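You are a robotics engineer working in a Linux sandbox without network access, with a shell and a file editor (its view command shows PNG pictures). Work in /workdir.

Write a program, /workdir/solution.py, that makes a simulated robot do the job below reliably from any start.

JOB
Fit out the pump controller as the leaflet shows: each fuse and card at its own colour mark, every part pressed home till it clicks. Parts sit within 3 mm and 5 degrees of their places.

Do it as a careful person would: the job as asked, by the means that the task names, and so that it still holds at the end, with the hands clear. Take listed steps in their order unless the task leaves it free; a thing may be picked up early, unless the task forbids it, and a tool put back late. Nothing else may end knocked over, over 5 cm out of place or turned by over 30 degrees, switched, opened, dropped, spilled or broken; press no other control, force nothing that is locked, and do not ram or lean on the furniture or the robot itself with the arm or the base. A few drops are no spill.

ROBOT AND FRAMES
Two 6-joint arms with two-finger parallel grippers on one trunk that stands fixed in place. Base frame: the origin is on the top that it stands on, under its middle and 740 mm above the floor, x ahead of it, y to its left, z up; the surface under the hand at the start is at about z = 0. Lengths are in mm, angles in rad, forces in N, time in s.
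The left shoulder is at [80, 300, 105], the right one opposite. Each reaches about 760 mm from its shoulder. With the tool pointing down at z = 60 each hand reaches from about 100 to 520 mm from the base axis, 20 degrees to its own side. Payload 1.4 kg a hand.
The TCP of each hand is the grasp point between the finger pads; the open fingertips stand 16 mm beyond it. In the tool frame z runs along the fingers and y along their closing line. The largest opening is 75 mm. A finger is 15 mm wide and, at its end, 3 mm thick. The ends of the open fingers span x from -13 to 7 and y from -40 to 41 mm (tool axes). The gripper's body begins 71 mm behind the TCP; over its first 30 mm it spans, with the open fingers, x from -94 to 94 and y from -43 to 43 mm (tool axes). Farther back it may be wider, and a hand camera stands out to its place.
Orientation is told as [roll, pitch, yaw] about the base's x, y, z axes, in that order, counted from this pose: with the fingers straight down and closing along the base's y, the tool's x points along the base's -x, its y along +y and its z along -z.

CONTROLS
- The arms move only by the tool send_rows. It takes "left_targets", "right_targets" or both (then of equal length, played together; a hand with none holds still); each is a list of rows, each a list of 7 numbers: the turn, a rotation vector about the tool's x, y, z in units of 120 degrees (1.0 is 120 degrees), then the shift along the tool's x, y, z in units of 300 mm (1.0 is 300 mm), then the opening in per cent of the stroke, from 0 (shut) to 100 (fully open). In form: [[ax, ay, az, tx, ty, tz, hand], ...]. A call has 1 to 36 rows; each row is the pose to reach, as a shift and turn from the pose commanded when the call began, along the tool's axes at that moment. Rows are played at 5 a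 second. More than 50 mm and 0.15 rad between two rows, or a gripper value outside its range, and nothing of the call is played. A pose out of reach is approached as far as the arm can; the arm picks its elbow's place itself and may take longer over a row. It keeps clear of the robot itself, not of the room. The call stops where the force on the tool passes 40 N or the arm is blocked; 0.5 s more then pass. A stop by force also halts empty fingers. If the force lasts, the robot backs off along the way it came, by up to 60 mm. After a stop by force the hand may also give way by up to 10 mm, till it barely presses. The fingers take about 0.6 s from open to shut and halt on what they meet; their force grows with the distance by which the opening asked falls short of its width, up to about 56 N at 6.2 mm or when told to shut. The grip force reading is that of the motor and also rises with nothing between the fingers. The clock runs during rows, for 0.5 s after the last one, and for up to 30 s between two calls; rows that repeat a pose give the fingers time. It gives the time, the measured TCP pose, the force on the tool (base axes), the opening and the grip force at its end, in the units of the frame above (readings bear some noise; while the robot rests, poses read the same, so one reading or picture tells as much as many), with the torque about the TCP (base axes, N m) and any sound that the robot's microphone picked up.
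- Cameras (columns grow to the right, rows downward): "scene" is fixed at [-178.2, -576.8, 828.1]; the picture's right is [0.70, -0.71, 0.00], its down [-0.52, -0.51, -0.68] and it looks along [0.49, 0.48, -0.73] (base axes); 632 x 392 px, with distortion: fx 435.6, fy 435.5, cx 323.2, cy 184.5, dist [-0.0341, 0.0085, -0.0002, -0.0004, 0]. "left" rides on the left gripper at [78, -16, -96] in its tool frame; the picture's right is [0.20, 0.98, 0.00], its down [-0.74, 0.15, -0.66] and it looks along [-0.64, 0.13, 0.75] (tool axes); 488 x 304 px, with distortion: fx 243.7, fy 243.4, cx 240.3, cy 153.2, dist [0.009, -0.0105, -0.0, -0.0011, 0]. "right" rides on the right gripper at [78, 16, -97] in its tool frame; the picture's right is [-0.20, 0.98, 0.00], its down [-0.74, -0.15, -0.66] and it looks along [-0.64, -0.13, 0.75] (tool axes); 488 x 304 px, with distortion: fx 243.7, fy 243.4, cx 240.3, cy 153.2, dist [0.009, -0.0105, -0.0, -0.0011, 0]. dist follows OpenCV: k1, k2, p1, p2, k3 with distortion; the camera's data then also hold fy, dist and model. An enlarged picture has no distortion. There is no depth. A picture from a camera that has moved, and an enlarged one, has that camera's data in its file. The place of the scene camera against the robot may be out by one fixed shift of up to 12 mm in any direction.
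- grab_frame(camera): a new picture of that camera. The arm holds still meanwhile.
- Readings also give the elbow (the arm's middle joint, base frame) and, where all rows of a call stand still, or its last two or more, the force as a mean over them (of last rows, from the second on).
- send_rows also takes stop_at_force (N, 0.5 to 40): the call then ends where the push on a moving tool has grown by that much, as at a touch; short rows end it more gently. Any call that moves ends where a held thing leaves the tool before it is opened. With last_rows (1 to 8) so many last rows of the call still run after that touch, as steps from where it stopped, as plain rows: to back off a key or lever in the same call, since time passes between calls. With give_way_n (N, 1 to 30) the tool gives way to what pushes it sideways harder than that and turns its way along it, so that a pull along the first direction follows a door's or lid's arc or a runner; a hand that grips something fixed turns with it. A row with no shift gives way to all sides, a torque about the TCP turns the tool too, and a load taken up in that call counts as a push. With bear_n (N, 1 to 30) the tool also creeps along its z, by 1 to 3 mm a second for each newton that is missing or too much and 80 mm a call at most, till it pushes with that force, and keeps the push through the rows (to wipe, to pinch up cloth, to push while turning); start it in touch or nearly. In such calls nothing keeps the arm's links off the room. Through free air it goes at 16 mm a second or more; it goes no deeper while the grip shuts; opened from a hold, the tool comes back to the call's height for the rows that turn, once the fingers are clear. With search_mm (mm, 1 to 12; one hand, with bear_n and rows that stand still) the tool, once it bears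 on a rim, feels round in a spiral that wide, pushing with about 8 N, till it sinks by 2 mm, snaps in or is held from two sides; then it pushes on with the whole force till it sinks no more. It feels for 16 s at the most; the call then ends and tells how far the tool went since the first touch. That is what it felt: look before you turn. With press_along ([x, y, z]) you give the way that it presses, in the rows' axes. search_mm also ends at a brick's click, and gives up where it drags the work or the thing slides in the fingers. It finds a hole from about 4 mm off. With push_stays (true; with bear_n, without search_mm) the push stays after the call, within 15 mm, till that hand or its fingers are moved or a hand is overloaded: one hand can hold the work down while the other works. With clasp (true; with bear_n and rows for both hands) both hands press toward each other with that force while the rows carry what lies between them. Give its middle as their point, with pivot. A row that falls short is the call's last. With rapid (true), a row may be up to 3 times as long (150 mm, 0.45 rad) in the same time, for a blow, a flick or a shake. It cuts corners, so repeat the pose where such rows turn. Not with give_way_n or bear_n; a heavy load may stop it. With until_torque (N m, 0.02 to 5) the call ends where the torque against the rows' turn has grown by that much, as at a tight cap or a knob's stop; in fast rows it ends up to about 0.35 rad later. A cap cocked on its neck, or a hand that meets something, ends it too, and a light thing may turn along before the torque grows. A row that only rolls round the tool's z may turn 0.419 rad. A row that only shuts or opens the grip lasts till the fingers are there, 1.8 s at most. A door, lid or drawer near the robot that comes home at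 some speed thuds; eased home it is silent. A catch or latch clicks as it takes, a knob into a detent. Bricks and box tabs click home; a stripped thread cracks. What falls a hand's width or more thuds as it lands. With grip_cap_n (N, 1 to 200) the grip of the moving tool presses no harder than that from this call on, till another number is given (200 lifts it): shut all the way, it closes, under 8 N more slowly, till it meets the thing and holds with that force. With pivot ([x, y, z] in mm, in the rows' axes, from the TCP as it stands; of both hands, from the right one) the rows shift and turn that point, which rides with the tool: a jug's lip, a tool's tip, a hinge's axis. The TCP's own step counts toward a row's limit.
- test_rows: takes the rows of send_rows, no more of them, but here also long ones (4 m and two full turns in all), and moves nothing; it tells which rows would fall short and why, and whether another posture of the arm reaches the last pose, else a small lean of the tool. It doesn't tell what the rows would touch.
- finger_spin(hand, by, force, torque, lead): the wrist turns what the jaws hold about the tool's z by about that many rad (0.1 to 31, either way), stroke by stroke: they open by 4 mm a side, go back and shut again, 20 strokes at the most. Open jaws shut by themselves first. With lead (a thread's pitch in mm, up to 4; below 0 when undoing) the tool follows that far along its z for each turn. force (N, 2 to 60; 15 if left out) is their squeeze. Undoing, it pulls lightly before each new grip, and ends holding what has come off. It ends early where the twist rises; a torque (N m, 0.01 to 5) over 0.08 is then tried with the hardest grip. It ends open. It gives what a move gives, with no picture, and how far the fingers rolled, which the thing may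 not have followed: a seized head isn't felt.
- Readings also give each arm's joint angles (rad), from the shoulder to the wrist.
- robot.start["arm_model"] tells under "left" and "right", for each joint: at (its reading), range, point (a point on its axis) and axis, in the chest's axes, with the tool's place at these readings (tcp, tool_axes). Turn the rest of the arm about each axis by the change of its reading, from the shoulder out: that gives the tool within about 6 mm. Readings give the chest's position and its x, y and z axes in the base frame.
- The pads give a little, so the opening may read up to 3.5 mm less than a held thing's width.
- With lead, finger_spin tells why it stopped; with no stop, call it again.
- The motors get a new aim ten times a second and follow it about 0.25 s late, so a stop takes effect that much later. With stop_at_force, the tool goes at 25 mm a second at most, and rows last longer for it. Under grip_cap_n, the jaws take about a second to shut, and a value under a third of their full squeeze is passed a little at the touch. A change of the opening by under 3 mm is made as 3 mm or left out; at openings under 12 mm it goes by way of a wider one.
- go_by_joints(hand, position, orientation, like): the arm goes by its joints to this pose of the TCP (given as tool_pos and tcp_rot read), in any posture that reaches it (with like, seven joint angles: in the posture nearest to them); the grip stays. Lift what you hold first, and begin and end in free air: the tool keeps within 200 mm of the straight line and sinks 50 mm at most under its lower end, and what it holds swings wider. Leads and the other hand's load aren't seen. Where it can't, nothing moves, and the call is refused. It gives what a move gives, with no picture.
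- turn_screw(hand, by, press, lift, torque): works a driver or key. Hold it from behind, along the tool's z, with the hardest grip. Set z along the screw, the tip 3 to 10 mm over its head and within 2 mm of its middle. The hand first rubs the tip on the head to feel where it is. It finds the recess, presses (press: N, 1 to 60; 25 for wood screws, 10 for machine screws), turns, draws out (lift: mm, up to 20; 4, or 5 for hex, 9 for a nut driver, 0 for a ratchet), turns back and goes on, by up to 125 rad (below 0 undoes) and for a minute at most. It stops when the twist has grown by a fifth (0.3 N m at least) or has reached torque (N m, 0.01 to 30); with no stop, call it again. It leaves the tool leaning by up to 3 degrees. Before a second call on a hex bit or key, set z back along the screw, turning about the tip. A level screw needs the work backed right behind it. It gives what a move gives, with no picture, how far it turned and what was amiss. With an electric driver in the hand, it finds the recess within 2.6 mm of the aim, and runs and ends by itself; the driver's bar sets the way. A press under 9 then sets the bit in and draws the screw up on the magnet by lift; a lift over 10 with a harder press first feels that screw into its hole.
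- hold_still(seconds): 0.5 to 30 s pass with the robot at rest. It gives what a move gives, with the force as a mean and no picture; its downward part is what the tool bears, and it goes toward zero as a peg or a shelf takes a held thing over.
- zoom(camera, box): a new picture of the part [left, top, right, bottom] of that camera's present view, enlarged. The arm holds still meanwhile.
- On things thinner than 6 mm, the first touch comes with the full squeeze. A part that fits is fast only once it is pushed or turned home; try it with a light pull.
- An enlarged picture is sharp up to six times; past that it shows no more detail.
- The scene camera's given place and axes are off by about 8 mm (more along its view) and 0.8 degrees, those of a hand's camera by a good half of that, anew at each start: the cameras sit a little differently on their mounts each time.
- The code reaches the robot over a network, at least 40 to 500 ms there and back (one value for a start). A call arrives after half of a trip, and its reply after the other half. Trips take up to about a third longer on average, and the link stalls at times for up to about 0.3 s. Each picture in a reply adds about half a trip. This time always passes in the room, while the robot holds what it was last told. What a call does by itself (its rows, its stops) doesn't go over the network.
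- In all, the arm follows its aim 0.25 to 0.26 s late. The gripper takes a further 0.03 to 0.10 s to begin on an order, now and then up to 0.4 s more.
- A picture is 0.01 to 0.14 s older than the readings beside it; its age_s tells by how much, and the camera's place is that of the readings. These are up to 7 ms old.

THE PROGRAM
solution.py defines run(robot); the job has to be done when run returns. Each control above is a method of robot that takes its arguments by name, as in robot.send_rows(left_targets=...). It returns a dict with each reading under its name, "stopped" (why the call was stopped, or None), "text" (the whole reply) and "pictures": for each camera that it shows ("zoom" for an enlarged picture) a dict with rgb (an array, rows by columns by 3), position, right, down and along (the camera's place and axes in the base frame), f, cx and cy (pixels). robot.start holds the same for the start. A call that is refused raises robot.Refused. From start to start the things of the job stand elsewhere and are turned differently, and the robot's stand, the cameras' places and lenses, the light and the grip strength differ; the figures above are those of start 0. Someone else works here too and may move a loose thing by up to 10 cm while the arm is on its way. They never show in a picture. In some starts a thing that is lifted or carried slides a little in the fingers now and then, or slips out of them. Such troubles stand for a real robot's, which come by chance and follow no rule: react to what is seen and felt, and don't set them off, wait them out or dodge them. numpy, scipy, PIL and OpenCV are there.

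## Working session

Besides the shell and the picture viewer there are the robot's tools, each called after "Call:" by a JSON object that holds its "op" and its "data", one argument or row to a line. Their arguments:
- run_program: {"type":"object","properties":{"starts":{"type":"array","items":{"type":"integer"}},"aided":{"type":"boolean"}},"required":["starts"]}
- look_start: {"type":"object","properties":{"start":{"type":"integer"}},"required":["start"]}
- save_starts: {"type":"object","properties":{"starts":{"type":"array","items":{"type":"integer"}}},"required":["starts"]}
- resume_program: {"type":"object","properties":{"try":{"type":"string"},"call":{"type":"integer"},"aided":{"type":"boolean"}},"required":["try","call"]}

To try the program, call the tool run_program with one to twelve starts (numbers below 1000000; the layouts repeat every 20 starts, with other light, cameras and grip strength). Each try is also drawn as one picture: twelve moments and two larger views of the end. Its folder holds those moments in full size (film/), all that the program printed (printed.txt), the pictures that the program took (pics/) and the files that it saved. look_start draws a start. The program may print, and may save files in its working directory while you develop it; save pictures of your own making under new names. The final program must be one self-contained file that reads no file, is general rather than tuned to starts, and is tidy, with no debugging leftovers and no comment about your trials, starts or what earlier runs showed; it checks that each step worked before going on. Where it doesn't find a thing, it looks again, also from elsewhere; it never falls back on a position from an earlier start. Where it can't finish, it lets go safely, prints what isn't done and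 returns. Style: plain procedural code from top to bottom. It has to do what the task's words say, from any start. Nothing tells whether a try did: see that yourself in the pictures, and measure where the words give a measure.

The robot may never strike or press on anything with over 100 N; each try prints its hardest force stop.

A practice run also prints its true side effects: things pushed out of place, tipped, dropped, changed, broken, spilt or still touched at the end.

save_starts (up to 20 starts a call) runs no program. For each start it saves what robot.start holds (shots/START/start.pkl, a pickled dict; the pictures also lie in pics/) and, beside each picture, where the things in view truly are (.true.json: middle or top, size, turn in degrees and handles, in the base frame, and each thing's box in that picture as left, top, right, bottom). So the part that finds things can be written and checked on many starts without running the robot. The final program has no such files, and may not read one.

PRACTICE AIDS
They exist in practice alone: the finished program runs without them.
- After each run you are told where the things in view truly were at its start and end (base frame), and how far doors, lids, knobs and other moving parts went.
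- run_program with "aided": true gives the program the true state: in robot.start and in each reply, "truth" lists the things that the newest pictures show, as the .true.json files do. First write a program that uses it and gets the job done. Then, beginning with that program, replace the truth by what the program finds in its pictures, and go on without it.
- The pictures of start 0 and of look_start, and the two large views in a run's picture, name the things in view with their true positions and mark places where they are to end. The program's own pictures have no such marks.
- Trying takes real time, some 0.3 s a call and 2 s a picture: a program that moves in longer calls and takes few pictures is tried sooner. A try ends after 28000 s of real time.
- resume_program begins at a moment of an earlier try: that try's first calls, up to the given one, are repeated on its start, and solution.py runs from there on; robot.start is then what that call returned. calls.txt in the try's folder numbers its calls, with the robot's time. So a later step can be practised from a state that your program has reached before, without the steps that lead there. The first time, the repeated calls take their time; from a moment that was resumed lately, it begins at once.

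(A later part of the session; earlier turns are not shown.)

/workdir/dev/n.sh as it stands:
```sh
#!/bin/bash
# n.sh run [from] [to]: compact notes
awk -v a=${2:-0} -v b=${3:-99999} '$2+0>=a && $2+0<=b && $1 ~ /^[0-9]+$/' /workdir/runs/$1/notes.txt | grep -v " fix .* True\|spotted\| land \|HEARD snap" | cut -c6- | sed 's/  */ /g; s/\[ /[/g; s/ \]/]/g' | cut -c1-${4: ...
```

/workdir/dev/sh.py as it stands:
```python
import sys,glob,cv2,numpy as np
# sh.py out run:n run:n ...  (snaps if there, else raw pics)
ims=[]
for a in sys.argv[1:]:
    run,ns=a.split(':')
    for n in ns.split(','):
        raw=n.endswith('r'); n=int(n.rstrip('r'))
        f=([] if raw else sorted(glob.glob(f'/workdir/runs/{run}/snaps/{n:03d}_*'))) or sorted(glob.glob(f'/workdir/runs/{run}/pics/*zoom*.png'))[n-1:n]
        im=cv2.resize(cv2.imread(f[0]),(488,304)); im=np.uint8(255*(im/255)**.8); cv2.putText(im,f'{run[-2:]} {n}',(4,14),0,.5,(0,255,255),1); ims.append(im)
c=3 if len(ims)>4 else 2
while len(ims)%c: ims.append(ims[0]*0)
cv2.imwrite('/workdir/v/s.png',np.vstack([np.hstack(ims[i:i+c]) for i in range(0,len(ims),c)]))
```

```bash
cd /workdir; cat src/m_work.py src/z_main.py
```

```text
# ---------------------------------------------------------------- taking up, handing over and putting down

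def span_of(model):
    return np.linalg.norm(model["size"]) * 1.05 + 8


def doubt_of(angle, distance):
    return np.linalg.inv(information(angle, distance))


def follow_part(view, model, T, doubt, wider):
    """Track a part; if that fails or it has gone far, try with more doubt."""
    fit = track(view, model, T, doubt)
    step = departure(T, fit["seen"], model["middle"])
    if fit["support"] < 0.38 or fit["colour"] < 0.8 or step @ np.linalg.solve(doubt, step) > 9:
        second = track(view, model, T, wider)
        if second["score"] > fit["score"] - 0.03 * abs(fit["score"]):
            fit = second
    snap("track", view, model, fit["seen"])
    return fit


def made_out(fit):
    return fit["count"] > 10 and (fit["support"] > 0.42 and fit["colour"] > -1.2 or fit["support"] > 0.22 and fit["colour"] > 0.2)


def clamped(arm):
    """The held part's pose in the tool's frame, laid flat between the pads."""
    T, axis, contact = arm["in_hand"], arm["closing"], arm["contact"]
    T = about(apply(T, contact), np.cross(T[:3, axis] * np.sign(T[1, axis]), EY)) @ T
    return shift(0, -apply(T, contact)[1], 0) @ T


def grip(job, arm, part, T, step):
    """Shut the fingers on a part that has this pose. False, with the fingers open again, if the width tells of a miss."""
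    in_hand, opening = inverse(tool_pose(arm)) @ T, arm["opening"]
    set_fingers(job, arm, 0)
    note("shut", arm["width"], step["width"])
    if arm["width"] < 0.3 or abs(arm["width"] + 0.8 - step["width"]) > 1.7:
        set_fingers(job, arm, opening)
        return False
    arm.update(part=part, in_hand=in_hand, closing=np.abs(step["T"][:3, 1]).argmax(), contact=step["contact"], held_width=arm["width"])
    arm["in_hand"] = clamped(arm)
    return True


def look_in_hand(job, arm, slack):
    """Measure how a part sits in the hand, where it may have slid by about so many mm. False if it is gone or cannot be made out."""
    part = arm["part"]
    if part is None:
        return False
    model, arm["in_hand"] = part["model"], clamped(arm)
    T, to_part = part_pose(job, part), np.kron(np.eye(2), arm["in_hand"][:3, :3].T)
    view = photograph(job, arm, apply(T, model["middle"]), span_of(model) + 2 * slack, [part], fix=False)
    doubts = [to_part @ np.diag(np.square([1.2 * DEG, 3.5 * mm * DEG, 1.2 * DEG, mm, 0.5, mm])) @ to_part.T for mm in (slack, 4)]
    fit = follow_part(view, model, T, *doubts)
    note("in hand", fit["support"], fit["colour"], fit["count"], to_part.T @ departure(T, fit["T"], model["middle"]) / ([DEG] * 3 + [1] * 3), arm["width"] - arm["held_width"])
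    arm.update(in_hand=inverse(tool_pose(arm)) @ fit["T"], hand_doubt=fit["doubt"])
    return made_out(fit) and abs(arm["width"] - arm["held_width"]) < 2.5


def blame(part, task, step):
    part["failures"].append((task, step["arm"]["name"], step["T"]))


def pick(job, part, step):
    """Take a part up. A last look from just above tells whether it still lies as it did."""
    arm, model = step["arm"], part["model"]
    park(job, other_arm(job, arm))
    if not travel(job, arm, posture(arm, part["T"] @ step["T"] @ shift(0, 0, -STAND_OFF)), step["width"] + 6 + step["room"]):
        note("no way to pick")
        blame(part, "pick", step)
        return False
    before = part["T"]
    view = photograph(job, arm, part["place"], span_of(model) + 35, [part])
    fit = follow_part(view, model, before, doubt_of(2, 1.2 if view["fixed"] else 2.5), doubt_of(7, 4))
    note("before pick", fit["support"], fit["colour"], departure(before, fit["T"], model["middle"]) / ([DEG] * 3 + [1] * 3))
    if not made_out(fit) or fit["colour"] < -0.35:
        part["doubts"] += 1
        if part["doubts"] > 1:
            blame(part, "pick", step)
        return False
    settle(part, fit["T"], view["camera"][:3, 3])
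    goal = part["T"] @ step["T"]
    distance, angle = gap(before, part["T"], model["middle"])
    if distance > 6 or angle > 10:
        return False
    tips = apply(goal, hand_points(step["width"])[HAND_SKIN[:, 2] > 10])
    clearance = (tips[:, 2] - ground(tips)).min()
    goal = shift(0, 0, -0.6 - min(clearance, 0) if -3 < clearance < 1.5 else 0) @ goal
    note("pick", arm["name"], step["room"], clearance, goal[:3, 2], goal[:3, 3])
    held = creep(job, arm, goal, (26, 14, 6)) and grip(job, arm, part, part["T"], step)
    rise(job, arm, 40)
    if not held:
        blame(part, "pick", step)
    return held


def hand_over(job, part, giving, taking):
    """Pass a part to the other hand. False if the giver still has it, or nobody."""
    giver, taker, model = giving["arm"], taking["arm"], part["model"]
    planned = giver["in_hand"]
    if not (travel(job, giver, posture(giver, taking["meeting"] @ inverse(planned))) and look_in_hand(job, giver, 1)):
        return False
    if max(np.divide(gap(inverse(planned), inverse(giver["in_hand"]), TIP), (2.2, 6))) > 1:
        return False
    goal = part_pose(job, part) @ taking["T"]
    if not travel(job, taker, posture(taker, goal @ shift(0, 0, -STAND_OFF - 22)), taking["width"] + OPEN_BY) or giver["part"] is None:
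        note("no way to take")
        blame(part, "take", taking)
        return False
    T, held = part_pose(job, part), False
    glide(job, taker, T @ taking["T"] @ shift(0, 0, -STAND_OFF))
    view = photograph(job, taker, apply(T, model["middle"]), span_of(model) + 18, [part], fix=False)
    fit = follow_part(view, model, T, giver["hand_doubt"] + doubt_of(1.2, 2), doubt_of(4, 4.5))
    note("to take", fit["support"], fit["colour"], fit["count"], np.kron(np.eye(2), T[:3, :3]) @ departure(T, fit["T"], model["middle"]) / ([DEG] * 3 + [1] * 3))
    if made_out(fit):
        giver_was = tool_pose(giver)
        if creep(job, taker, fit["T"] @ taking["T"], (26, 14, 6)) and giver["part"] is part:
            note("giver pushed", *gap(giver_was, tool_pose(giver), TIP))
            held = grip(job, taker, part, tool_pose(giver) @ inverse(giver_was) @ fit["T"], taking)
    leaver = giver if held else taker
    if held:
        giver["part"] = None
        set_fingers(job, giver, giver["held_width"] + 0.8 + OPEN_BY)
    else:
        blame(part, "take", taking)
    glide(job, leaver, tool_pose(leaver) @ shift(0, 0, -STAND_OFF - 22), pace=0.2)
    park(job, leaver)
    return held


def put_down(job, arm):
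    """Lay the held part on a free place, on one of its faces if the hand allows."""
    part, spots = arm["part"], bench_spots() * (1, 1, 0)
    model, size = part["model"], np.linalg.norm(part["model"]["size"]) / 2
    raised_boxes = some(GROUND, GROUND["hi"][:, 2] > MAT_TOP + 1)
    free = box_gap(spots[:, None] + 10 * EZ, raised_boxes["lo"], raised_boxes["hi"]).min(1)
    for other, T in other_parts(job, part):
        free = np.minimum(free, np.linalg.norm(spots[:, None, :2] - apply(T, other["skin"])[:, :2], axis=2).min(1))
    rim = np.abs(box_gap(spots + 4 * EZ, GROUND["lo"][0] - 1e3 * EZ, GROUND["hi"][0] + 1e3 * EZ))
    out = np.linalg.norm(spots - arm["base"][:3, 3], axis=1)
    cost = 3 * np.exp(np.minimum((size + 5 - np.minimum(free, rim + 12)) / 10, 9)) + np.abs(out - 310) / 60 + np.abs(spots[:, 1]) / 400
    cost += 1.5 * (ground(spots) < 1) + 3 * np.exp((-225 - spots[:, 0]) / 30)
    turns = [facing(side * axis).T for axis in np.eye(3) for side in (1, -1)] + [DOWN @ arm["in_hand"][:3, :3]]
    options = []
    for spot, (k, R), yaw in itertools.product(np.argsort(cost)[:8], enumerate(turns), range(0, 360, 30)):
        T = pose(turn(yaw * DEG * EZ) @ R, spots[spot]) @ shift(-model["middle"])
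        tool = T @ inverse(arm["in_hand"])
        floor, lowest = ground(spots[spot:spot + 1])[0], lowest_point(arm, tool)
        drop = apply(T, model["skin"])[:, 2].min() - lowest
        if tool[2, 2] < -0.6:
            options.append((cost[spot] + drop / 3 + 2 * (1 + tool[2, 2]) + (k == 6), shift(0, 0, floor - lowest + 0.5) @ tool))
    tools = np.array([tool for _, tool in options])
    costs = np.array([cost for cost, _ in options]) + reach_costs(arm, tools, shift(0, 0, 35) @ tools)
    for i in np.argsort(costs)[:15:3]:
        if arm["part"] is part and np.isfinite(costs[i]) and travel(job, arm, posture(arm, shift(0, 0, 25) @ tools[i])):
            glance(job, arm)
            glide(job, arm, shift(0, 0, 8) @ tools[i])
            glide(job, arm, tools[i])
            let_go(job, arm, 12)
            note("put down", part["name"], part["place"], i)
            return True
    return arm["part"] is None


def let_go(job, arm, by):
    part = arm["part"]
    if part is not None:
        T = part_pose(job, part)
        part.update(T=T, place=apply(T, part["model"]["middle"]))
        arm["part"] = None
    set_fingers(job, arm, arm["held_width"] + 0.8 + by)
    rise(job, arm, 45)


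def shove(job, part):
    """Push a lying part away from whatever leaves no room for the fingers. False if there is no way to."""
    middle, points = part["place"], apply(part["T"], part["model"]["skin"])
    heights = surroundings(job, part, middle)

    def crowding(move, radii):
        i, j = np.clip(points[:, :2] + move[:2] - heights["corner"] + 0.5, 0, 2 * RELIEF_SPAN).astype(int).T
        return np.mean([heights["layers"][radius, i, j] > points[:, 2] + 1 for radius in radii])

    tools, moves, costs = [], [], []
    for angle, lean, side in itertools.product(range(0, 360, 15), (0, 20, -20), (0, 180)):
        way = turn(angle * DEG * EZ) @ EX
        faced = points[np.abs((points - middle) @ np.cross(EZ, way)) < 7] - middle
        tip = (middle + way * ((faced @ way).min() - 6)) * (1, 1, 0)
        tip[2] = max(ground(tip + way * np.arange(0, 12.0, 2)[:, None]).max() + 1.2, points[:, 2].min() + 1) + 0.1 * abs(lean)
        axes = turn(lean * DEG * way) @ turn((angle + 90 + side) * DEG * EZ) @ DOWN
        askew = 1 - np.abs(way @ part["T"][:3, :3]).max()
        for length in (8, 14, 21, 30):
            if crowding(way * length, [0]) > crowding(0 * way, [0]) + 0.01 or crowding(way * length / 2, [0]) > crowding(0 * way, [0]) + 0.01:
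                break
            tools.append(pose(axes, tip) @ shift(-1.5, 0, -16))
            moves.append(way * (length + 4))
            costs.append(20 * crowding(way * length, range(2, 15, 3)) + length / 40 + abs(lean) / 40 + 2 * askew)
    if not tools:
        return False
    tools, moves, shut = np.array(tools), np.array(moves), np.zeros(len(tools))
    ends = [np.array([shift(move * share) @ tool for move, tool in zip(moves, tools)]) for share in (0, 0.35, 0.7, 1)]
    costs = np.array(costs) + ROOM_COST[np.min([elbow_room(heights, end, shut, shut) for end in ends], 0)] + job["chance"].uniform(0, 0.4, len(tools))
    costs = {name: costs + reach_costs(arm, tools, shift(0, 0, STAND_OFF) @ tools) + reach_costs(arm, ends[-1], tools) for name, arm in job["arms"].items()}
    arm = job["arms"][min(costs, key=lambda name: costs[name].min())]
    best = costs[arm["name"]].argmin()
    note("shove", part["name"], arm["name"], costs[arm["name"]][best], moves[best], tools[best][:3, 2])
    if not np.isfinite(costs[arm["name"]][best]):
        return False
    park(job, other_arm(job, arm))
    if not travel(job, arm, posture(arm, tools[best] @ shift(0, 0, -STAND_OFF)), 0):
        return False
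    glance(job, arm, middle, 110)
    if creep(job, arm, tools[best], (26, 14, 6)):
        start = tool_pose(arm)
        path = np.array([posture(arm, shift(moves[best] * share) @ start) for share in np.linspace(0, 1, 9)[1:]])
        send(job, arm, inverse(forward(arm["q"])) @ forward(path), stop_at_force=8)
        gone = (tool_pose(arm) - start)[:3, 3] @ unit(moves[best])
        part["T"] = shift(unit(moves[best]) * max(gone - 3, 0)) @ part["T"]
        note("shoved", gone)
    rise(job, arm, 40)
    return True
# ---------------------------------------------------------------- the job

TRIES = 10


def free_seats(job, part):
    taken = [other["T"][:3, 3] for other in job["parts"] if other["home"] and other["name"] == part["name"]]
    return [seat for seat in seats(part["name"]) if all(np.linalg.norm(seat[:3, 3] - place) > 5 for place in taken)]


def carry_home(job, part, seat):
    """Bring a held part to its seat, through as many hands as it takes. If that fails, it is laid down."""
    for _ in range(12):
        arm = holder_of(job, part)
        plan = arm and look_in_hand(job, arm, 1.5) and (make_plan(job, part, seat) or make_plan(job, part, seat))
        if not plan:
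            break
        if len(plan) > 1:
            hand_over(job, part, plan[0], plan[1])
        elif insert(job, part, plan[0]):
            return
        else:
            blame(part, "seat", plan[0])
            park(job, other_arm(job, arm))
            break
    if holder_of(job, part):
        put_down(job, holder_of(job, part))


def try_part(job, part):
    """One try at fitting a part, from wherever it lies now."""
    part["tries"] += 1
    note("TRY", part["name"], part["tries"])
    if not holder_of(job, part) and not find_part(job, part):
        part["tries"] += 2
        return
    free = free_seats(job, part)
    if not holder_of(job, part) and not any(stands_in(part, seat) for seat in free):
        plan = make_plan(job, part, free[0]) or make_plan(job, part, free[0])
        step = plan[0] if plan else any_pick(job, part)
        stuck = step is None or step["room"] < 1 and part["tries"] % 2 or part["tries"] % 5 == 0
        if stuck and shove(job, part) or not (step and pick(job, part, step)):
            return
    if holder_of(job, part):
        carry_home(job, part, free[0])
    for seat in free:
        if not part["home"] and not holder_of(job, part) and part["T"] is not None and stands_in(part, seat):
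            press_top(job, part, seat)
    note("RESULT", part["name"], part["home"])


def fit_parts(job):
    """Go through the leaflet's steps. Within a step, what lies on top goes first and what gave trouble goes last."""
    def rank(part):
        return part["tries"], 0 if part["T"] is None else -apply(part["T"], part["model"]["middle"])[2]

    for kind in dict.fromkeys(MODELS[name]["kind"] for name in ORDER):
        if kind == "cooler" and not job["parts"][ORDER.index("processor")]["home"]:
            continue
        while waiting := [part for part in job["parts"] if part["model"]["kind"] == kind and not part["home"] and part["tries"] < TRIES]:
            try_part(job, min(waiting, key=rank))


def run(robot):
    job = new_job(robot)
    if not calibrate(job):
        print("Not done: the controller was not found; nothing was touched.")
        return
    spots = bench_spots()
    spot_parts(job, sweep(job, spots[(np.abs(spots[:, :2]) > (70, 130)).any(1)], 2))
    fit_parts(job)
    for arm in job["arms"].values():
        if arm["part"] is not None:
            put_down(job, arm)
        park(job, arm)
    left = [part["name"] for part in job["parts"] if not part["home"]]
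    print("Not fitted: " + ", ".join(left) if left else "All parts are fitted.")
```

```bash
cd /workdir; cat src/h_move.py src/n_seat.py
```

```text
# ---------------------------------------------------------------- moving

def other_arm(job, arm):
    return job["arms"]["right" if arm["name"] == "left" else "left"]


def send(job, arm, steps, opening=None, **options):
    """Play poses that are given in the tool's present axes. A part that has left the fingers counts as lost."""
    if opening is not None:
        arm["opening"] = float(np.clip(opening, 0, FULL_OPENING))
    steps = np.array(steps)
    rows = np.c_[turn_vector(steps) / (120 * DEG), steps[:, :3, 3] / 300, np.full(len(steps), arm["opening"] * 100 / FULL_OPENING)]
    try:
        reply = job["robot"].send_rows(**{arm["name"] + "_targets": rows.tolist()}, **options)
    except job["robot"].Refused as refusal:
        note("REFUSED", refusal)
        return dict(stopped=str(refusal))
    for each in job["arms"].values():
        take_reading(each, reply)
        if each["part"] is not None and each["width"] < 0.3:
            note("LOST", each["part"]["name"], tool_pose(each)[:3, 3])
            each["part"].update(T=None, place=apply(tool_pose(each) @ each["in_hand"], each["part"]["model"]["middle"]))
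            each["part"] = None
    return dict(reply, stopped=reply["stopped"] or "would meet" in reply["text"])


def set_fingers(job, arm, opening):
    send(job, arm, [np.eye(4)] * 2, opening)


def follow(job, arm, path, opening=None, pace=1.0):
    """Run through closely spaced postures, easing in and out. True if it was stopped."""
    poses = forward(path)
    steps = inverse(poses[:-1]) @ poses[1:]
    cost = np.maximum(np.linalg.norm(steps[:, :3, 3], axis=1) / 44, np.linalg.norm(turn_vector(steps), axis=1) / 0.132) / pace
    clock = np.r_[0, np.cumsum(cost + 1e-6)]
    strides = np.r_[0.5, np.ones(int(np.ceil(max(clock[-1] - 1.3, 0)))), 0.55, 0.25]
    moments = np.cumsum(strides) * clock[-1] / strides.sum()
    poses = forward(np.stack([np.interp(moments, clock, angles) for angles in path.T], 1))
    origin = forward(arm["q"])
    for chunk in np.array_split(poses, (len(poses) - 1) // 36 + 1):
        reply = send(job, arm, inverse(origin) @ chunk, opening)
        origin = chunk[-1]
        if reply["stopped"]:
            return True
    return False


def travel(job, arm, goal, opening=None):
    """Go to a posture over everything on the bench; the other arm makes way if it has to."""
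    other = other_arm(job, arm)
    for attempt in range(3):
        path = None if attempt and other["part"] is None else route(arm, other, goal)
        if path is None:
            if other["part"] is None:
                park(job, other)
            path = route(arm, other, goal)
        if path is None:
            return False
        if not follow(job, arm, path, opening) and np.abs(arm["q"] - goal).max() < 0.1:
            return True
    return False


def park(job, arm):
    for bearing in (0.3, 0, -0.3, 0.7):
        goal = tucked(bearing * SIDES[arm["name"]])
        if np.abs(goal - arm["q"]).max() < 0.05:
            return True
        path = route(arm, other_arm(job, arm), goal)
        if path is not None:
            return not follow(job, arm, path)
    return False


def line(start, end, count):
    step = inverse(start) @ end
    spin, tip = turn_vector(step), apply(step, TIP) - TIP
    return np.array([nudge(start, np.r_[spin, tip] * share, TIP) for share in np.linspace(0, 1, count)])


def glide(job, arm, T, opening=None, pace=0.3):
    """Move the fingertips straight to a pose."""
    path = np.array([posture(arm, step) for step in line(tool_pose(arm), T, 7)])
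    return follow(job, arm, np.clip(path, LOWEST - 0.012, HIGHEST + 0.012), opening, pace)


def creep(job, arm, goal, backs):
    """Come to a pose along the tool's axis in short glides, each of which mends the last. False if something is in the way."""
    for back in backs + (0, 0):
        if glide(job, arm, goal @ shift(0, 0, -back)):
            return False
        miss = departure(goal, tool_pose(arm), TIP)[3:]
        if back == 0 and np.abs(miss).max() < 1.3:
            break
    note("crept", miss)
    return np.linalg.norm(miss) < 3.5


def rise(job, arm, height):
    """Go straight up. False if something holds the hand back."""
    goal = shift(0, 0, height) @ tool_pose(arm)
    for _ in range(2):
        if not glide(job, arm, goal, pace=0.25):
            break
    return goal[2, 3] - tool_pose(arm)[2, 3] < 5 + height / 4
# ---------------------------------------------------------------- pressing home

def pin_tips(model):
    """The outermost tips of a part's pins, in its own frame."""
    pins = model["lo"][:, 2] < -1
    low, high = model["lo"][pins].min(0), model["hi"][pins].max(0)
    return np.array([(x, y, low[2]) for x in (low[0], high[0]) for y in (low[1], high[1])])


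def call_watcher(job, arm, seat):
    """Bring the other arm to where its camera sees the held part's pins from the side. True if it is there."""
    watcher, part = other_arm(job, arm), arm["part"]
    model, T, tool = part["model"], part_pose(job, part), tool_pose(arm)
    things = [(KIT, np.eye(4)), (hand_mask(round(arm["width"]), 1.0), tool), (LINK_MASKS[3], tool), (LINK_MASKS[4], tool)] + other_parts(job, part)
    own = unit((T[:3, 3] - apply(tool, arm["mount"][:3, 3])) * (1, 1, 0))
    cost = 3 * (SIGHT_LINES @ own) ** 2 - 1.5 * SIGHT_LINES[:, 2] - 7 * shown_shares(things, model, T, model["skin"])
    ways = np.array([arm["q"], posture(arm, shift(0, 0, 45) @ tool), posture(arm, shift(0, 0, -25) @ tool)])
    tried = 0
    for _, q, way in viewpoints(job, T[:3, 3], {watcher["name"]: cost})[:60]:
        hidden = np.linalg.norm(balls(arm, arm["q"])[:12] - T[:3, 3] + way * np.arange(60, 201, 20)[:, None, None], axis=2) < BALL_RADII[:12] + 10
        if tried < 3 and not hidden.any() and path_gap(arm, dict(watcher, q=q, width=0, opening=0), ways).min() > min(8, path_gap(arm, dict(watcher, q=tucked(0)), ways).min() - 0.1):
            tried += 1
            if travel(job, watcher, q, 0):
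                note("watcher", way, way @ own)
                return True
    return False


def watch(job, arm, seat):
    """Mend the held part's pose by the other hand's picture of it and its socket."""
    part = arm["part"]
    model, T = part["model"], part_pose(job, part)
    view = photograph(job, other_arm(job, arm), T[:3, 3], span_of(model) + 30, [part])
    fit = track(view, model, T, arm["hand_doubt"] + doubt_of(0.4, 0.6))
    snap("watch", view, model, fit["seen"])
    note("watched", view["fixed"], fit["support"], fit["colour"], fit["count"], departure(T, fit["T"], pin_tips(model).mean(0)) / ([DEG] * 3 + [1] * 3))
    if view["fixed"] and made_out(fit):
        arm["in_hand"] = inverse(tool_pose(arm)) @ fit["T"]


def land(job, arm, target):
    """Bring the held part down to a pose from just above, again and again till a picture shows its pins closely enough there."""
    tips = pin_tips(arm["part"]["model"])
    for count in range(10):
        now = tool_pose(arm) @ arm["in_hand"]
        step = departure(now, target, tips.mean(0))
        aim = nudge(now, step * (1 if count == 0 or np.linalg.norm(step[3:]) > 2 else 0.65), tips.mean(0)) @ inverse(arm["in_hand"])
        path = [tool_pose(arm) @ pose(place=tool_pose(arm)[2, :3] * max(0, 5 + step[5]))] + [shift(0, 0, height) @ aim for height in (6, 5, 3, 1.3, 0)]
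        if send(job, arm, inverse(forward(arm["q"])) @ forward(np.array([posture(arm, T) for T in path])))["stopped"] or arm["part"] is None:
            return False
        for slack in (0.7, 0):
            if not slack:
                glance(job, arm, target[:3, 3], 110)
            miss = apply(tool_pose(arm) @ arm["in_hand"], tips) - apply(target, tips)
            note("land", slack, miss.mean(0), np.linalg.norm(miss[:, :2], axis=1).max())
            if np.linalg.norm(miss[:, :2], axis=1).max() > 0.55 + 0.06 * count + slack or miss[:, 2].mean() > 1.8 + slack:
                break
        else:
            break
    return True


def bear_down(job, arm, force, rows=10, **options):
    """Press straight down. True if something clicked."""
    down = -tool_pose(arm)[2, :3]
    return "snap" in send(job, arm, [np.eye(4)] * rows, bear_n=force, press_along=down.tolist(), **options).get("heard", "")


def ease_off(job, arm):
    """A touch makes the arm give up its push, so that later moves start from where it truly is."""
    down = -tool_pose(arm)[2, :3]
    return "snap" in send(job, arm, [shift(down * depth) for depth in (2, 4, 6, 8, 10)], stop_at_force=2).get("heard", "")


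def seat_error(job, arm, part, seat):
    """A part's departure from its seat as a hand's camera shows it, or None if it does not show there."""
    model = part["model"]
    view = photograph(job, arm, apply(seat, model["middle"]), span_of(model) + 30, [part])
    fit = follow_part(view, model, seat @ shift(0, 0, 0.5), np.diag(np.square([2 * DEG, 2 * DEG, DEG, 0.4, 0.4, 2])), doubt_of(4, 3))
    note("seated?", part["name"], fit["support"], fit["colour"], departure(seat, fit["T"], np.zeros(3)) / ([DEG] * 3 + [1] * 3))
    return departure(seat, fit["T"], np.zeros(3)) if made_out(fit) else None


def insert(job, part, step):
    """Press the held part into its socket and let go of it. False if it is still held, or lost."""
    arm, seat, model = step["arm"], step["seat"], part["model"]
    length, watched = -model["lo"][:, 2].min(), None
    if not travel(job, arm, posture(arm, shift(0, 0, length + 18) @ seat @ inverse(arm["in_hand"]))):
        note("no way to the seat")
        return False
    for attempt in range(7):
        planned = arm["in_hand"]
        if attempt == 0:
            glance(job, arm, seat[:3, 3], 130)
        if not look_in_hand(job, arm, 1) or gap(planned, arm["in_hand"])[1] > 12:
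            return False
        glide(job, arm, shift(0, 0, length + 12) @ seat @ inverse(arm["in_hand"]))
        glide(job, arm, shift(0, 0, length + 5) @ seat @ inverse(arm["in_hand"]))
        glance(job, arm, seat[:3, 3], 110)
        if watched is None and arm["part"] is part:
            watched = call_watcher(job, arm, seat)
        if arm["part"] is None:
            return False
        if watched:
            watch(job, arm, seat)
        aside = job["chance"].uniform(-0.7, 0.7, 2) * (attempt > 2)
        if not land(job, arm, shift(*aside, length - 0.3) @ seat):
            return False
        clicked = bear_down(job, arm, 24, **({"search_mm": 3} if attempt in (2, 4, 6) else {}))
        note("PUSH", part["name"], attempt, clicked, departure(seat, tool_pose(arm) @ arm["in_hand"], np.zeros(3)) / ([DEG] * 3 + [1] * 3), aside)
        for _ in range(2):
            if not clicked and (tool_pose(arm) @ arm["in_hand"])[2, 3] - seat[2, 3] < length - 4.7:
                clicked = bear_down(job, arm, 30, 14)
                note("HARDER", clicked, (tool_pose(arm) @ arm["in_hand"])[2, 3] - seat[2, 3])
        clicked |= ease_off(job, arm)
        height = (tool_pose(arm) @ arm["in_hand"])[2, 3] - seat[2, 3]
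        note("eased", height, clicked)
        if height < (3 if clicked else 0.5):
            let_go(job, arm, LET_GO_BY)
            error = seat_error(job, arm, part, seat)
            part["home"] = clicked and error is not None and error[5] < 2.6
            part["T"] = seat if part["home"] or error is None else nudge(seat, error, np.zeros(3))
            return True
        for _ in range(3):
            height = (tool_pose(arm) @ arm["in_hand"])[2, 3] - seat[2, 3]
            if height < length + 4:
                rise(job, arm, length + 9 - height)
    return False


def stands_in(part, seat):
    """Whether a part's pins are in this socket."""
    errors = [departure(seat @ twin, part["T"], np.zeros(3)) for twin in part["model"]["twins"]]
    return any(np.linalg.norm(error[:3]) < 9 * DEG and np.linalg.norm(error[3:5]) < 2 and error[5] < -part["model"]["lo"][:, 2].min() - 1.5 for error in errors)


def press_top(job, part, seat):
    """Press a part that stands in its socket home with the shut fingertips."""
    top = apply(seat, part["model"]["hi"][:, 2].max() * EZ)
    leans = [(0, 0)] + [(lean, way) for lean in (15, 28) for way in range(0, 360, 45)]
    tools = np.array([pose(turn(lean * DEG * turn(way * DEG * EZ) @ EX) @ turn(yaw * DEG * EZ) @ DOWN, top) @ shift(-1.5, 0, -16)
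                      for lean, way in leans for yaw in range(0, 360, 30)])
    room = elbow_room(surroundings(job, part, top), shift(0, 0, -1) @ tools, np.zeros(len(tools)), np.zeros(len(tools)))
    costs = {name: reach_costs(arm, tools, shift(0, 0, 30) @ tools) + 20 * (1 + tools[:, 2, 2]) + ROOM_COST[room] for name, arm in job["arms"].items()}
    arm = job["arms"][min(costs, key=lambda name: costs[name].min())]
    tool = tools[costs[arm["name"]].argmin()]
    if not np.isfinite(costs[arm["name"]].min()) or not travel(job, arm, posture(arm, shift(0, 0, 30) @ tool), 0):
        return
    glance(job, arm, top, 130)
    for height in (16, 10, 7):
        glide(job, arm, shift(0, 0, height) @ tool)
    clicked = bear_down(job, arm, 8) | bear_down(job, arm, 28) | ease_off(job, arm)
    height = (tool_pose(arm) @ inverse(tool))[:3] @ np.r_[top, 1] - top
    rise(job, arm, 50)
    error = seat_error(job, arm, part, seat)
    note("pressed top", clicked, height)
    part["home"] = error is not None and (error[5] < 2.6 and clicked or error[5] < 1.5 and height[2] < 1.5 and np.linalg.norm(height[:2]) < 5)
    part["T"] = seat if part["home"] or error is None else nudge(seat, error, np.zeros(3))
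```

```bash
cd /workdir; cat src/b_kit.py src/d_parts.py; cat dev/part.py dev/sub.py; cat build.py
```

```text
# ---------------------------------------------------------------- the kit, as boxes
# The kit's frame has its origin on the bench under the backplane's middle; x points away from the robot.

COLOURS = {
    "table": (.58, .58, .58), "mat": (.41, .50, .57), "pcb": (.17, .27, .40), "pink": (.78, .58, .62),
    "black": (.19, .20, .21), "hole": (.08, .08, .08), "grey": (.48, .49, .51), "steel": (.62, .62, .62),
    "white": (.80, .80, .78), "green": (.26, .55, .26), "red": (.75, .18, .16), "yellow": (.78, .62, .15),
    "blue": (.16, .33, .66), "card": (.15, .38, .22), "gold": (.65, .50, .20), "purple": (.42, .14, .38),
    "orange": (.80, .42, .15), "maroon": (.32, .22, .23), "brass": (.50, .38, .12), "pit": (.12, .22, .12),
    "metal": (.62, .62, .62), "label": (.72, .72, .71), "print": (.40, .40, .41), "hidden": (.15, .15, .15)}
ALBEDO = np.array(list(COLOURS.values()), np.float32)
TABLE, MAT, HIDDEN = 0, 1, len(COLOURS) - 1
FICKLE = np.isin(list(COLOURS), ("metal", "gold", "label", "print"))
BENCH = (-300, -660), (240, 600)
MAT_TOP, BOARD_TOP = 8.0, 21.3


def block(colour, x, y, long_x, long_y, bottom, top):
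    return [(colour, (x - long_x / 2, y - long_y / 2, bottom), (x + long_x / 2, y + long_y / 2, top))]


def paint(colour, x, y, long_x, long_y, z):
    return block(colour, x, y, long_x, long_y, z, z + 0.03)


def frame(colour, x, y, long_x, long_y, wall, bottom, top, corner=0):
    rows = []
    for side in (-1, 1):
        rows += block(colour, x + side * (long_x - wall) / 2, y, wall, long_y - 2 * corner, bottom, top)
        rows += block(colour, x, y + side * (long_y - wall) / 2, long_x - 2 * corner, wall, bottom, top)
    return rows


HOLES = {
    "card": [(0, 8.5, 2.25, 30.65), (0, -17, 2.25, 13.65)],
    "converter": [(x, 11, 1.65, 1.65) for x in (-5, 5)] + [(x, -11, 1.65, 1.65) for x in (-8, 0, 8)],
    "relay": [(8.4, 0, 1.5, 7), (0, 8.4, 7, 1.5), (0, -8.4, 7, 1.5), (-7, 0, 7, 1.5)],
    "fuse": [(0, y, 1.5, 5.8) for y in (-4.6, 4.6)],
    "processor": [(x, (8.5 - i) * 2.54, 1.43, 1.43) for x, n in ((14, 16), (-14, 18)) for i in range(n)],
    "wireless": [((i - 4.5) * 2.54, y, 1.43, 1.43) for y, n in ((9.5, 10), (-9.5, 8)) for i in range(n)],
    "cooler": [(0, y, 3.65, 3.65) for y in (-15.5, 15.5)]}
FUSE_COLOURS, CARD_COLOURS = ("red", "yellow", "blue", "green"), ("red", "white", "yellow")
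CHANNELS = [-14 - 36 * i for i in range(4)]
# Sockets and holders: kind, middle of the top face, size.
SOCKETS = ([("wireless", (-50, 32, 30), (30, 25)), ("converter", (54, 30, 30), (25, 32)),
            ("processor", (-50, 98, 30), (33, 52))]
           + [("fuse", (2, y, 30), (11, 24)) for y in CHANNELS]
           + [("plug", (-50, y, 31.1), (10.9, 23.1)) for y in CHANNELS]
           + [("relay", (54, y, 34.1), (29.3, 29.3)) for y in CHANNELS]
           + [("card", (x, 98, 31.1), (9, 59.7)) for x in (66, 35, 4)])
HOLDERS = ([("converter", (116.5, 321.9, 17), (28.1, 35.1)), ("processor", (52.6, 321.9, 17), (36.1, 55.1)),
            ("cooler", (-9.3, 321.9, 15), (25.1, 41.1)), ("wireless", (-73.2, 321.9, 17), (33.1, 28.1))]
           + [("card", (x, 221.9, 17.9), (12.2, 63.2)) for x in (66.7, 0.8, -65.1)]
           + [(kind, (x, y, top), size) for y in (-191.8, -247.8, -303.8, -357.8) for kind, x, top, size in
              (("relay", 64.7, 20.9, (32.2, 32.2)), ("fuse", -5.2, 16.9, (14.1, 27.1)), ("plug", -67.1, 17.9, (13.8, 26.1)))])
PRINTED_FRAMES = [(116.3, 321.8, 37.2, 49.2), (52.5, 321.8, 45.1, 69.4), (-9.4, 321.8, 35.3, 53.2), (-73.2, 321.8, 45.3, 41.2),
                  (0.6, 221.9, 161, 81.4), (64.5, -274.9, 47.2, 207.2), (-5.3, -274.9, 31.3, 207.2), (-68.2, -274.9, 33.2, 207.2)]


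def socket_rows(kind, place, size, bottom, colour, hole_colour):
    x, y, top = place
    if kind == "plug":
        return frame(colour, x, y, *size, (size[0] - 7.03) / 2, bottom, top)
    rows = block(colour, x, y, *size, bottom, top)
    for dx, dy, long_x, long_y in HOLES[kind]:
        rows += paint(hole_colour, x + dx, y + dy, long_x, long_y, top)
    return rows


def kit_rows():
    rows = block("black", 44.4, 0, 327.6, 768, 0, 7.9) + paint("mat", 44.4, 0, 327.6, 768, 7.94)
    rows += frame("yellow", 44.4, 0, 321.2, 761, 1.8, MAT_TOP, MAT_TOP + 0.03, 5)
    for printed in PRINTED_FRAMES:
        rows += frame("white", *printed, 1.3, MAT_TOP, MAT_TOP + 0.03, 3)
    for a, b in itertools.product((-1, 1), repeat=2):
        rows += block("white", a * 96 - 0.2, b * 147.9, 4.6, 21, MAT_TOP, 12.4)
        rows += block("white", a * 87.85 - 0.2, b * 156.1, 21, 4.6, MAT_TOP, 12.4)
    for holder in HOLDERS:
        rows += socket_rows(*holder, MAT_TOP, "pink", "maroon")
    rows += block("steel", -0.2, 0, 185.1, 305.3, MAT_TOP, 13.4) + block("pcb", -0.1, 0, 169.9, 290, 19.7, BOARD_TOP)
    for socket in SOCKETS:
        rows += socket_rows(*socket, BOARD_TOP, {"relay": "grey", "plug": "green"}.get(socket[0], "black"), "hole")
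    for colour, y in zip(FUSE_COLOURS, CHANNELS):
        rows += paint(colour, -7.05, y, 4.2, 22.2, BOARD_TOP) + paint("black", -27.7, y, 4.5, 7.5, BOARD_TOP)
    for colour, x in zip(CARD_COLOURS, (66, 35, 4)):
        rows += paint(colour, x, 134.5, 9.3, 7.25, BOARD_TOP)
    return rows + paint("black", -11.7, 34, 7.1, 14.4, BOARD_TOP) + block("hidden", 4, 34, 8, 19, BOARD_TOP, 33)
# ---------------------------------------------------------------- the parts, as boxes
# A part's frame has its origin where it meets the top of its socket, and the kit's axes once it is fitted.

CHIP = 0, -1.6, 22, 38


def pins(kind, colour, length, top=0):
    return [block(colour, x, y, long_x - 0.65, long_y - 0.65, -length, top)[0] for x, y, long_x, long_y in HOLES[kind]]


def part_rows(kind, own):
    if kind == "fuse":
        return block(own, 0, 0, 4.3, 18.2, 0, 9.4) + block(own, 0, 0, 5.05, 19, 9.4, 11.9) + pins(kind, "metal", 7.1)
    if kind == "plug":
        rows = block("green", 0, 0, 6.35, 18.8, -7.9, 0) + block("green", -1.9, 0, 13.9, 20.3, 0, 12.5) + block("green", -1.2, 0, 12.5, 20.3, 12.5, 15)
        for y in np.arange(-1.5, 2) * 5.08:
            rows += paint("pit", -1.1, y, 3.2, 3.2, 15) + block("pit", -8.86, y, 0.03, 3.4, 4.8, 8.2)
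        return rows
    if kind == "relay":
        return (block("grey", 0, 0, 25.5, 25.5, 0, 3) + block("black", 0, 0, 25.3, 25.3, 3, 25.9) + pins(kind, "metal", 10.9)
                + paint("print", 0.5, 0, 19, 19, 25.9) + paint("orange", -11, 0, 1.9, 16.8, 25.9))
    if kind == "card":
        return block("card", 0, 0, 1.6, 64, 0, 26.9) + block(own, 0, 0, 10.9, 63.6, 26.9, 35.8) + pins(kind, "gold", 7.8)
    if kind == "converter":
        return (block("metal", 0, 0, 24.8, 31.8, 0.4, 12) + block("label", 0, 0, 22.9, 29.9, 12, 12.9)
                + paint("blue", 0, 12.9, 21, 2.8, 12.9) + pins(kind, "gold", 7, 0.4))
    if kind == "wireless":
        return block("purple", 0, 0, 34, 25, 2, 3.7) + block("metal", -3.05, 0, 19.8, 14.8, 3.7, 8.9) + pins(kind, "gold", 7, 4.7)
    if kind == "processor":
        rows = block("card", 0, 0, 34, 55.8, 2, 3.7) + block("black", *CHIP, 3.7, 10.9) + block("metal", 0, 24.2, 7.2, 7.7, 3.7, 6.2)
        for _, y, long_x, long_y in HOLES["cooler"]:
            rows += paint("hole", 0, CHIP[1] + y, long_x, long_y, 10.9)
        return rows + paint("metal", *CHIP[:2], 17.2, 17.2, 10.9) + pins(kind, "gold", 7, 4.7)
    fins = [block("brass", 0, y, 21.9, 1.55, 2.85, 14.8)[0] for y in np.linspace(-18.25, 18.25, 9)]
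    return block("brass", 0, 0, 21.9, 38, 0, 2.85) + fins + pins(kind, "black", 6)


def skin(model, step):
    """Points all over a model's boxes."""
    points = []
    for low, high in zip(model["lo"][model["hard"]], model["hi"][model["hard"]]):
        ticks = [np.linspace(a, b, int(np.ceil((b - a) / step)) + 1) if b - a > 1.3 else [(a + b) / 2] for a, b in zip(low, high)]
        grid = np.stack(np.meshgrid(*ticks), -1).reshape(-1, 3)
        points.append(grid[(np.minimum(grid - low, high - grid) < 0.7).any(1)])
    return np.concatenate(points)


def part_model(name):
    """Twins are the turns that leave a part as it is; mistakes are those that a picture may confuse with it."""
    kind = name.split()[-1]
    model = solid(part_rows(kind, name.split()[0]))
    middle, half = model["middle"], pose(turn(np.pi * EZ))
    mistakes = {"relay": [pose(turn(k * np.pi / 2 * EZ)) for k in (1, 2, 3)], "fuse": [about(middle, np.pi * EY)],
                "cooler": [about(middle, np.pi * EY)], "plug": [about(middle, np.pi * axis) for axis in (EX, EZ)]}
    return dict(model, kind=kind, skin=skin(model, 5), twins=[np.eye(4), half][:1 + (kind in ("fuse", "cooler"))],
                mistakes=mistakes.get(kind, [about(middle, np.pi * EZ)]))


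ORDER = (["wireless", "converter", "processor", "cooler"] + [colour + " fuse" for colour in FUSE_COLOURS]
         + ["plug"] * 4 + ["relay"] * 4 + [colour + " card" for colour in CARD_COLOURS])
MODELS = {name: part_model(name) for name in ORDER}
KIT = solid(kit_rows())
GROUND = {key: KIT[key][KIT["hard"]] for key in ("lo", "hi")}


def seats(name):
    """Where a part may be fitted; the cooler goes on the processor."""
    kind = MODELS[name]["kind"]
    if kind == "cooler":
        return [seats("processor")[0] @ shift(0, CHIP[1], 10.9)]
    places = [shift(top) for each, top, _ in SOCKETS if each == kind]
    marks = {"fuse": FUSE_COLOURS, "card": CARD_COLOURS}.get(kind)
    return [places[marks.index(name.split()[0])]] if marks else places

def fit_parts(job):
    start = int(os.getcwd().split("start")[-1]); _LOG["limit"] = LIMIT
    keep("lay", [p["T"] for p in job["parts"]]); keep("arms", job["arms"])
    for word in SUBSETS[start].split(","):
        group = [p for p in job["parts"] if word in p["name"] and not p["home"] and not p["tries"]]
        part = min(group, key=lambda p: 0 if p["T"] is None else -apply(p["T"], p["model"]["middle"])[2])
        while not part["home"] and part["tries"] < 3:
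            try_part(job, part)
LIMIT = 560
SUBSETS = {20: "wireless,red fuse,converter,plug", 22: "plug,processor,cooler,fuse", 24: "green fuse,relay,red card", 28: "converter,plug,white card,relay",
           32: "card,card,fuse,relay", 26: "converter,processor,cooler,plug", 31: "relay,fuse,card,plug", 37: "fuse,converter,plug,card"}
import sys,glob,re
main=sys.argv[1] if len(sys.argv)>1 else None
files=sorted(f for f in glob.glob('/workdir/src/*.py') )
s='\n\n'.join(open(f).read() for f in files)
if main=='final':
    s=re.sub(r'(?m)^ *(note|snap)\(.*\n','',s)
else:
    s='import os\nos.environ["OPENBLAS_NUM_THREADS"]=os.environ["OMP_NUM_THREADS"]="1"\n'+s
    for m in sys.argv[1:]: s+='\n\n'+open(m).read()
    s+=open('/workdir/dev/hooks.py').read()
open('/workdir/solution.py','w').write(s); compile(s,'solution.py','exec'); print(len(s.splitlines()),'lines')
```

```bash
cd /workdir; ls runs/015_start22 | head -30; dev/n.sh 015_start22 255 320 220 | head -40; sed -n 140,152p runs/015_start22/calls.txt | cut -c1-250; cat dev/hooks.py
```

```text
arms.pk
calls.txt
film
film.png
lay.pk
lay2.pk
log.pk
notes.txt
pics
printed.txt
snaps
solution.py
sweep0.pk
views.pk
 259.2 p53 watcher [0.87 -0. -0.5] 0.21
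 259.2 p54 watched True 0.54 2.00 51 [0.08 -0.04 0.08 -0.04 -0.17 -0.34]
 264.5 p54 PUSH plug 0 True [-0.41 -1.37 0.2 0.4 0.01 -2.04] [0. 0.]
 265.7 p54 eased -0.16 True
 269.1 p55 seated? plug 0.48 1.14 [-0.62 -0.91 0. -0.16 0.03 0.01]
 269.1 p55 RESULT plug True
 269.1 p55 TRY processor 1
 272.7 p56 study processor [110.99 297.79 20.74] [0.01 0.03 1.] [4780.42 3338.75 3310.48] 1.76 0.47 1.76
 276.6 p57 study processor [110.9 298.02 20.07] [0. 0.01 1.] [4977.44 3496.57 1464.38] 2.09 0.49 2.42
 276.6 p57 plan processor 1.99 ('left', 'x', 0.71, 1.1)
 282.1 p58 before pick 0.56 2.43 [0.13 0.51 -0.06 0.1 0.04 -0.2]
 282.1 p58 pick left 5 7.00 [0.01 0.01 -1.] [111.65 297.75 40.01]
 289.6 p58 crept [1. -0.49 1.11]
 290.9 p58 shut 20.80 22.00
 292.8 p59 in hand 0.50 2.44 475 [-0.02 -1.43 -0.04 -0.09 0.13 0.62] 0.00
 292.8 p59 plan processor 0.36 ('left', 'x', 0.93, 0.4)
 297.1 p59 STOPPED stopped in row 12 (left hand): the held thing left the tool; the commanded pose is now the measured one
 297.1 p59 WARN the left upper arm leant on something, up to 7 N
 297.1 p59 LOST processor [-19.46 123.18 149.33]
 298.8 p60 fix left False 0.06 778 4.29 [-0.02 0.01 0.01] [0.11 -0.17 0.1]
 298.8 p61 fix left False 0.07 584 2.79 [-0.01 0.01 0.02] [-0.14 -0.02 -0.02]
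 303.2 p61 RESULT processor False
 303.2 p61 TRY processor 2
 303.2 p61 search processor 135 [-18.65 123.62 129.72]
 305.4 p62 fix left False 0.12 614 2.84 [0.02 -0.3 -0.05] [0.44 -0.01 0.75]
 307.9 p63 fix left False 0.07 777 2.83 [0.05 -0.08 0.04] [0.42 0.24 0.13]
 310.4 p64 fix left False 0.09 678 2.80 [0.01 -0.14 -0.02] [0.35 -0.14 0.25]
 313.6 p65 fix left False 0.12 818 2.77 [0.02 -0.18 0.02] [0.25 -0. 0.42]
 315.9 p66 fix left False 0.08 498 2.80 [-0.02 -0.01 0.01] [0.05 -0.13 -0.01]
140 282.1 s send_rows
141 282.3 s zoom
142 284.3 s send_rows
143 285.7 s send_rows
144 287.0 s send_rows
145 288.3 s send_rows
146 289.6 s send_rows
147 290.9 s send_rows
148 292.8 s send_rows
149 293.0 s zoom
150 297.1 s send_rows
151 298.8 s send_rows
152 299.0 s zoom


# ---- development hooks
import pickle, time, sys, os, traceback, resource
np.set_printoptions(precision=2, suppress=True, linewidth=200)
_LOG = dict(calls=0, t=0.0, file=None, pics=0, truth={}, wall=time.time())


def note(*items):
    if _LOG["file"] is None:
        _LOG["file"] = open("notes.txt", "w") if "/runs/" in os.getcwd() or os.environ.get("NOTEFILE") or not os.getcwd().startswith("/workdir/dev") else sys.stdout
    print("%4d %6.1f p%d" % (_LOG["calls"], _LOG["t"], _LOG["pics"]), *["%.2f" % x if isinstance(x, (float, np.floating)) else x for x in items], file=_LOG["file"], flush=True)


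class Logged:
    def __init__(self, robot):
        self.robot, self.start, self.Refused = robot, robot.start, robot.Refused
        self.file = open("log.pk", "wb")
        pickle.dump(robot.start, self.file)

    def __getattr__(self, name):
        def call(**k):
            if _LOG["t"] > _LOG.get("limit", 1e9):
                raise TimeoutError("dev limit")
            r = getattr(self.robot, name)(**k)
            _LOG["calls"] += 1
            _LOG["t"] = r.get("time_s", _LOG["t"])
            _LOG["pics"] += name == "zoom"
            for t in r.get("truth", []):
                _LOG["truth"][t["name"], tuple(t["centre"])] = t
            pickle.dump((name, k, {a: b for a, b in r.items() if a != "pictures"}), self.file)
            self.file.flush()
            if r.get("stopped") and "stop_at_force" not in k:
                note("STOPPED", r["stopped"][:110])
            if r.get("heard"):
                note("HEARD", r["heard"])
            for key in r:
                if "leant" in key or "out of reach" in key:
                    note("WARN", key)
            return r
        return call


def keep(name, thing):
    pickle.dump(thing, open(name + ".pk", "wb"))


def slim(view):
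    out = {k: v for k, v in view.items() if k in ("rgb", "f", "c", "camera", "up", "fixed", "riders")}
    out["gain"] = view["image"].mean((0, 1)) / (view["rgb"].mean((0, 1)) / 255)
    out["robot"] = [({k: m[k] for k in ("lo", "hi", "colour")}, T) for m, T in view["robot"]]
    out["n"] = _LOG["pics"]
    return out


def snap(tag, view, model, T):
    local = inverse(view["camera"]) @ T
    im = view["rgb"].copy()
    for u, v in outline(view, staged(dict(model, riders=view["riders"]), local, placed(view["things"], view["camera"])), 0, 5)["pixels"]:
        cv2.circle(im, (int(u + .5), int(v + .5)), 1, (255, 255, 0), -1)
    os.makedirs("snaps", exist_ok=True)
    cv2.imwrite("snaps/%03d_%s.jpg" % (_LOG["pics"], tag), im[..., ::-1])
    with open("views.pk", "ab") as f:
        out = slim(view); out["rgb"] = cv2.imencode(".png", out["rgb"])[1]
        pickle.dump((tag, next(k for k in MODELS if MODELS[k] is model), T, out, [(next(k for k in MODELS if MODELS[k] is m), P) for m, P in view["things"] if "kind" in m]), f)


_run = run


def run(robot):
    try:
        _run(Logged(robot))
    except TimeoutError:
        note("time limit")
    except Exception:
        note(traceback.format_exc())
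        print(traceback.format_exc()[-600:])
    note("cpu", time.process_time(), "wall", time.time() - _LOG["wall"], "MB", resource.getrusage(resource.RUSAGE_SELF).ru_maxrss / 1024)
```

```bash
cd /workdir; ls runs/015_start22/snaps | tail -12; python dev/sh.py 015_start22:56r,57r,58r,59r; ls shots | head -30; ls shots/2; cat shots/2/pics/*scene*.true.json 2>/dev/null | head -c 1500
```

```text
090_study.jpg
092_study.jpg
094_study.jpg
096_study.jpg
098_study.jpg
100_study.jpg
131_study.jpg
133_study.jpg
135_study.jpg
137_study.jpg
139_study.jpg
141_study.jpg
0
1
10
11
12
13
14
15
16
17
18
19
2
20
21
27
3
4
47
5
6
7
8
9
pics
start.pkl
{"time_s": 0.0, "things": [{"name": "converter module", "centre": [515.0, 401.0, 18.0], "size": [32.0, 25.0, 20.0], "yaw": -30.0, "tilt": 0, "foot_top_z": [8.0, 28.0], "box": [169, 199, 181, 214]}, {"name": "wireless module", "centre": [220.0, 515.0, 16.0], "size": [25.0, 34.0, 16.0], "yaw": 75.0, "tilt": 0, "foot_top_z": [8.0, 24.0], "box": [211, 293, 228, 310]}, {"name": "processor module", "centre": [442.0, 448.0, 20.0], "size": [56.0, 34.0, 18.0], "yaw": 180.0, "tilt": 0, "foot_top_z": [11.0, 29.0], "box": [165, 222, 191, 242]}, {"name": "finned cooler", "centre": [113.0, 458.0, 11.0], "size": [38.0, 22.0, 21.0], "yaw": 87.0, "tilt": 0, "foot_top_z": [0.0, 21.0], "box": [265, 303, 286, 325]}, {"name": "red blade fuse", "centre": [303.0, -150.0, 11.0], "size": [19.0, 5.0, 19.0], "yaw": 180.0, "tilt": 90, "foot_top_z": [8.0, 13.0], "box": [372, 137, 380, 143]}, {"name": "yellow blade fuse", "centre": [355.0, -64.0, 11.0], "size": [19.0, 5.0, 19.0], "yaw": 29.0, "tilt": 90, "foot_top_z": [8.0, 13.0], "box": [341, 143, 348, 149]}, {"name": "blue blade fuse", "centre": [344.0, -200.0, 11.0], "size": [19.0, 5.0, 19.0], "yaw": 30.0, "tilt":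 90, "foot_top_z": [8.0, 13.0], "box": [372, 123, 379, 129]}, {"name": "green blade fuse", "centre": [352.0, -106.0, 11.0], "size": [19.0, 5.0, 19.0], "yaw": -45.0, "tilt": 90, "foot_top_z": [8.0, 13.0], "box": [350, 137, 357, 143]}, {"name": "terminal plug", "centre": [172.0, -60.0, 7.0], "size": [20.0, 14.0, 23.0], "yaw": 73.0, "tilt": 90, "
```

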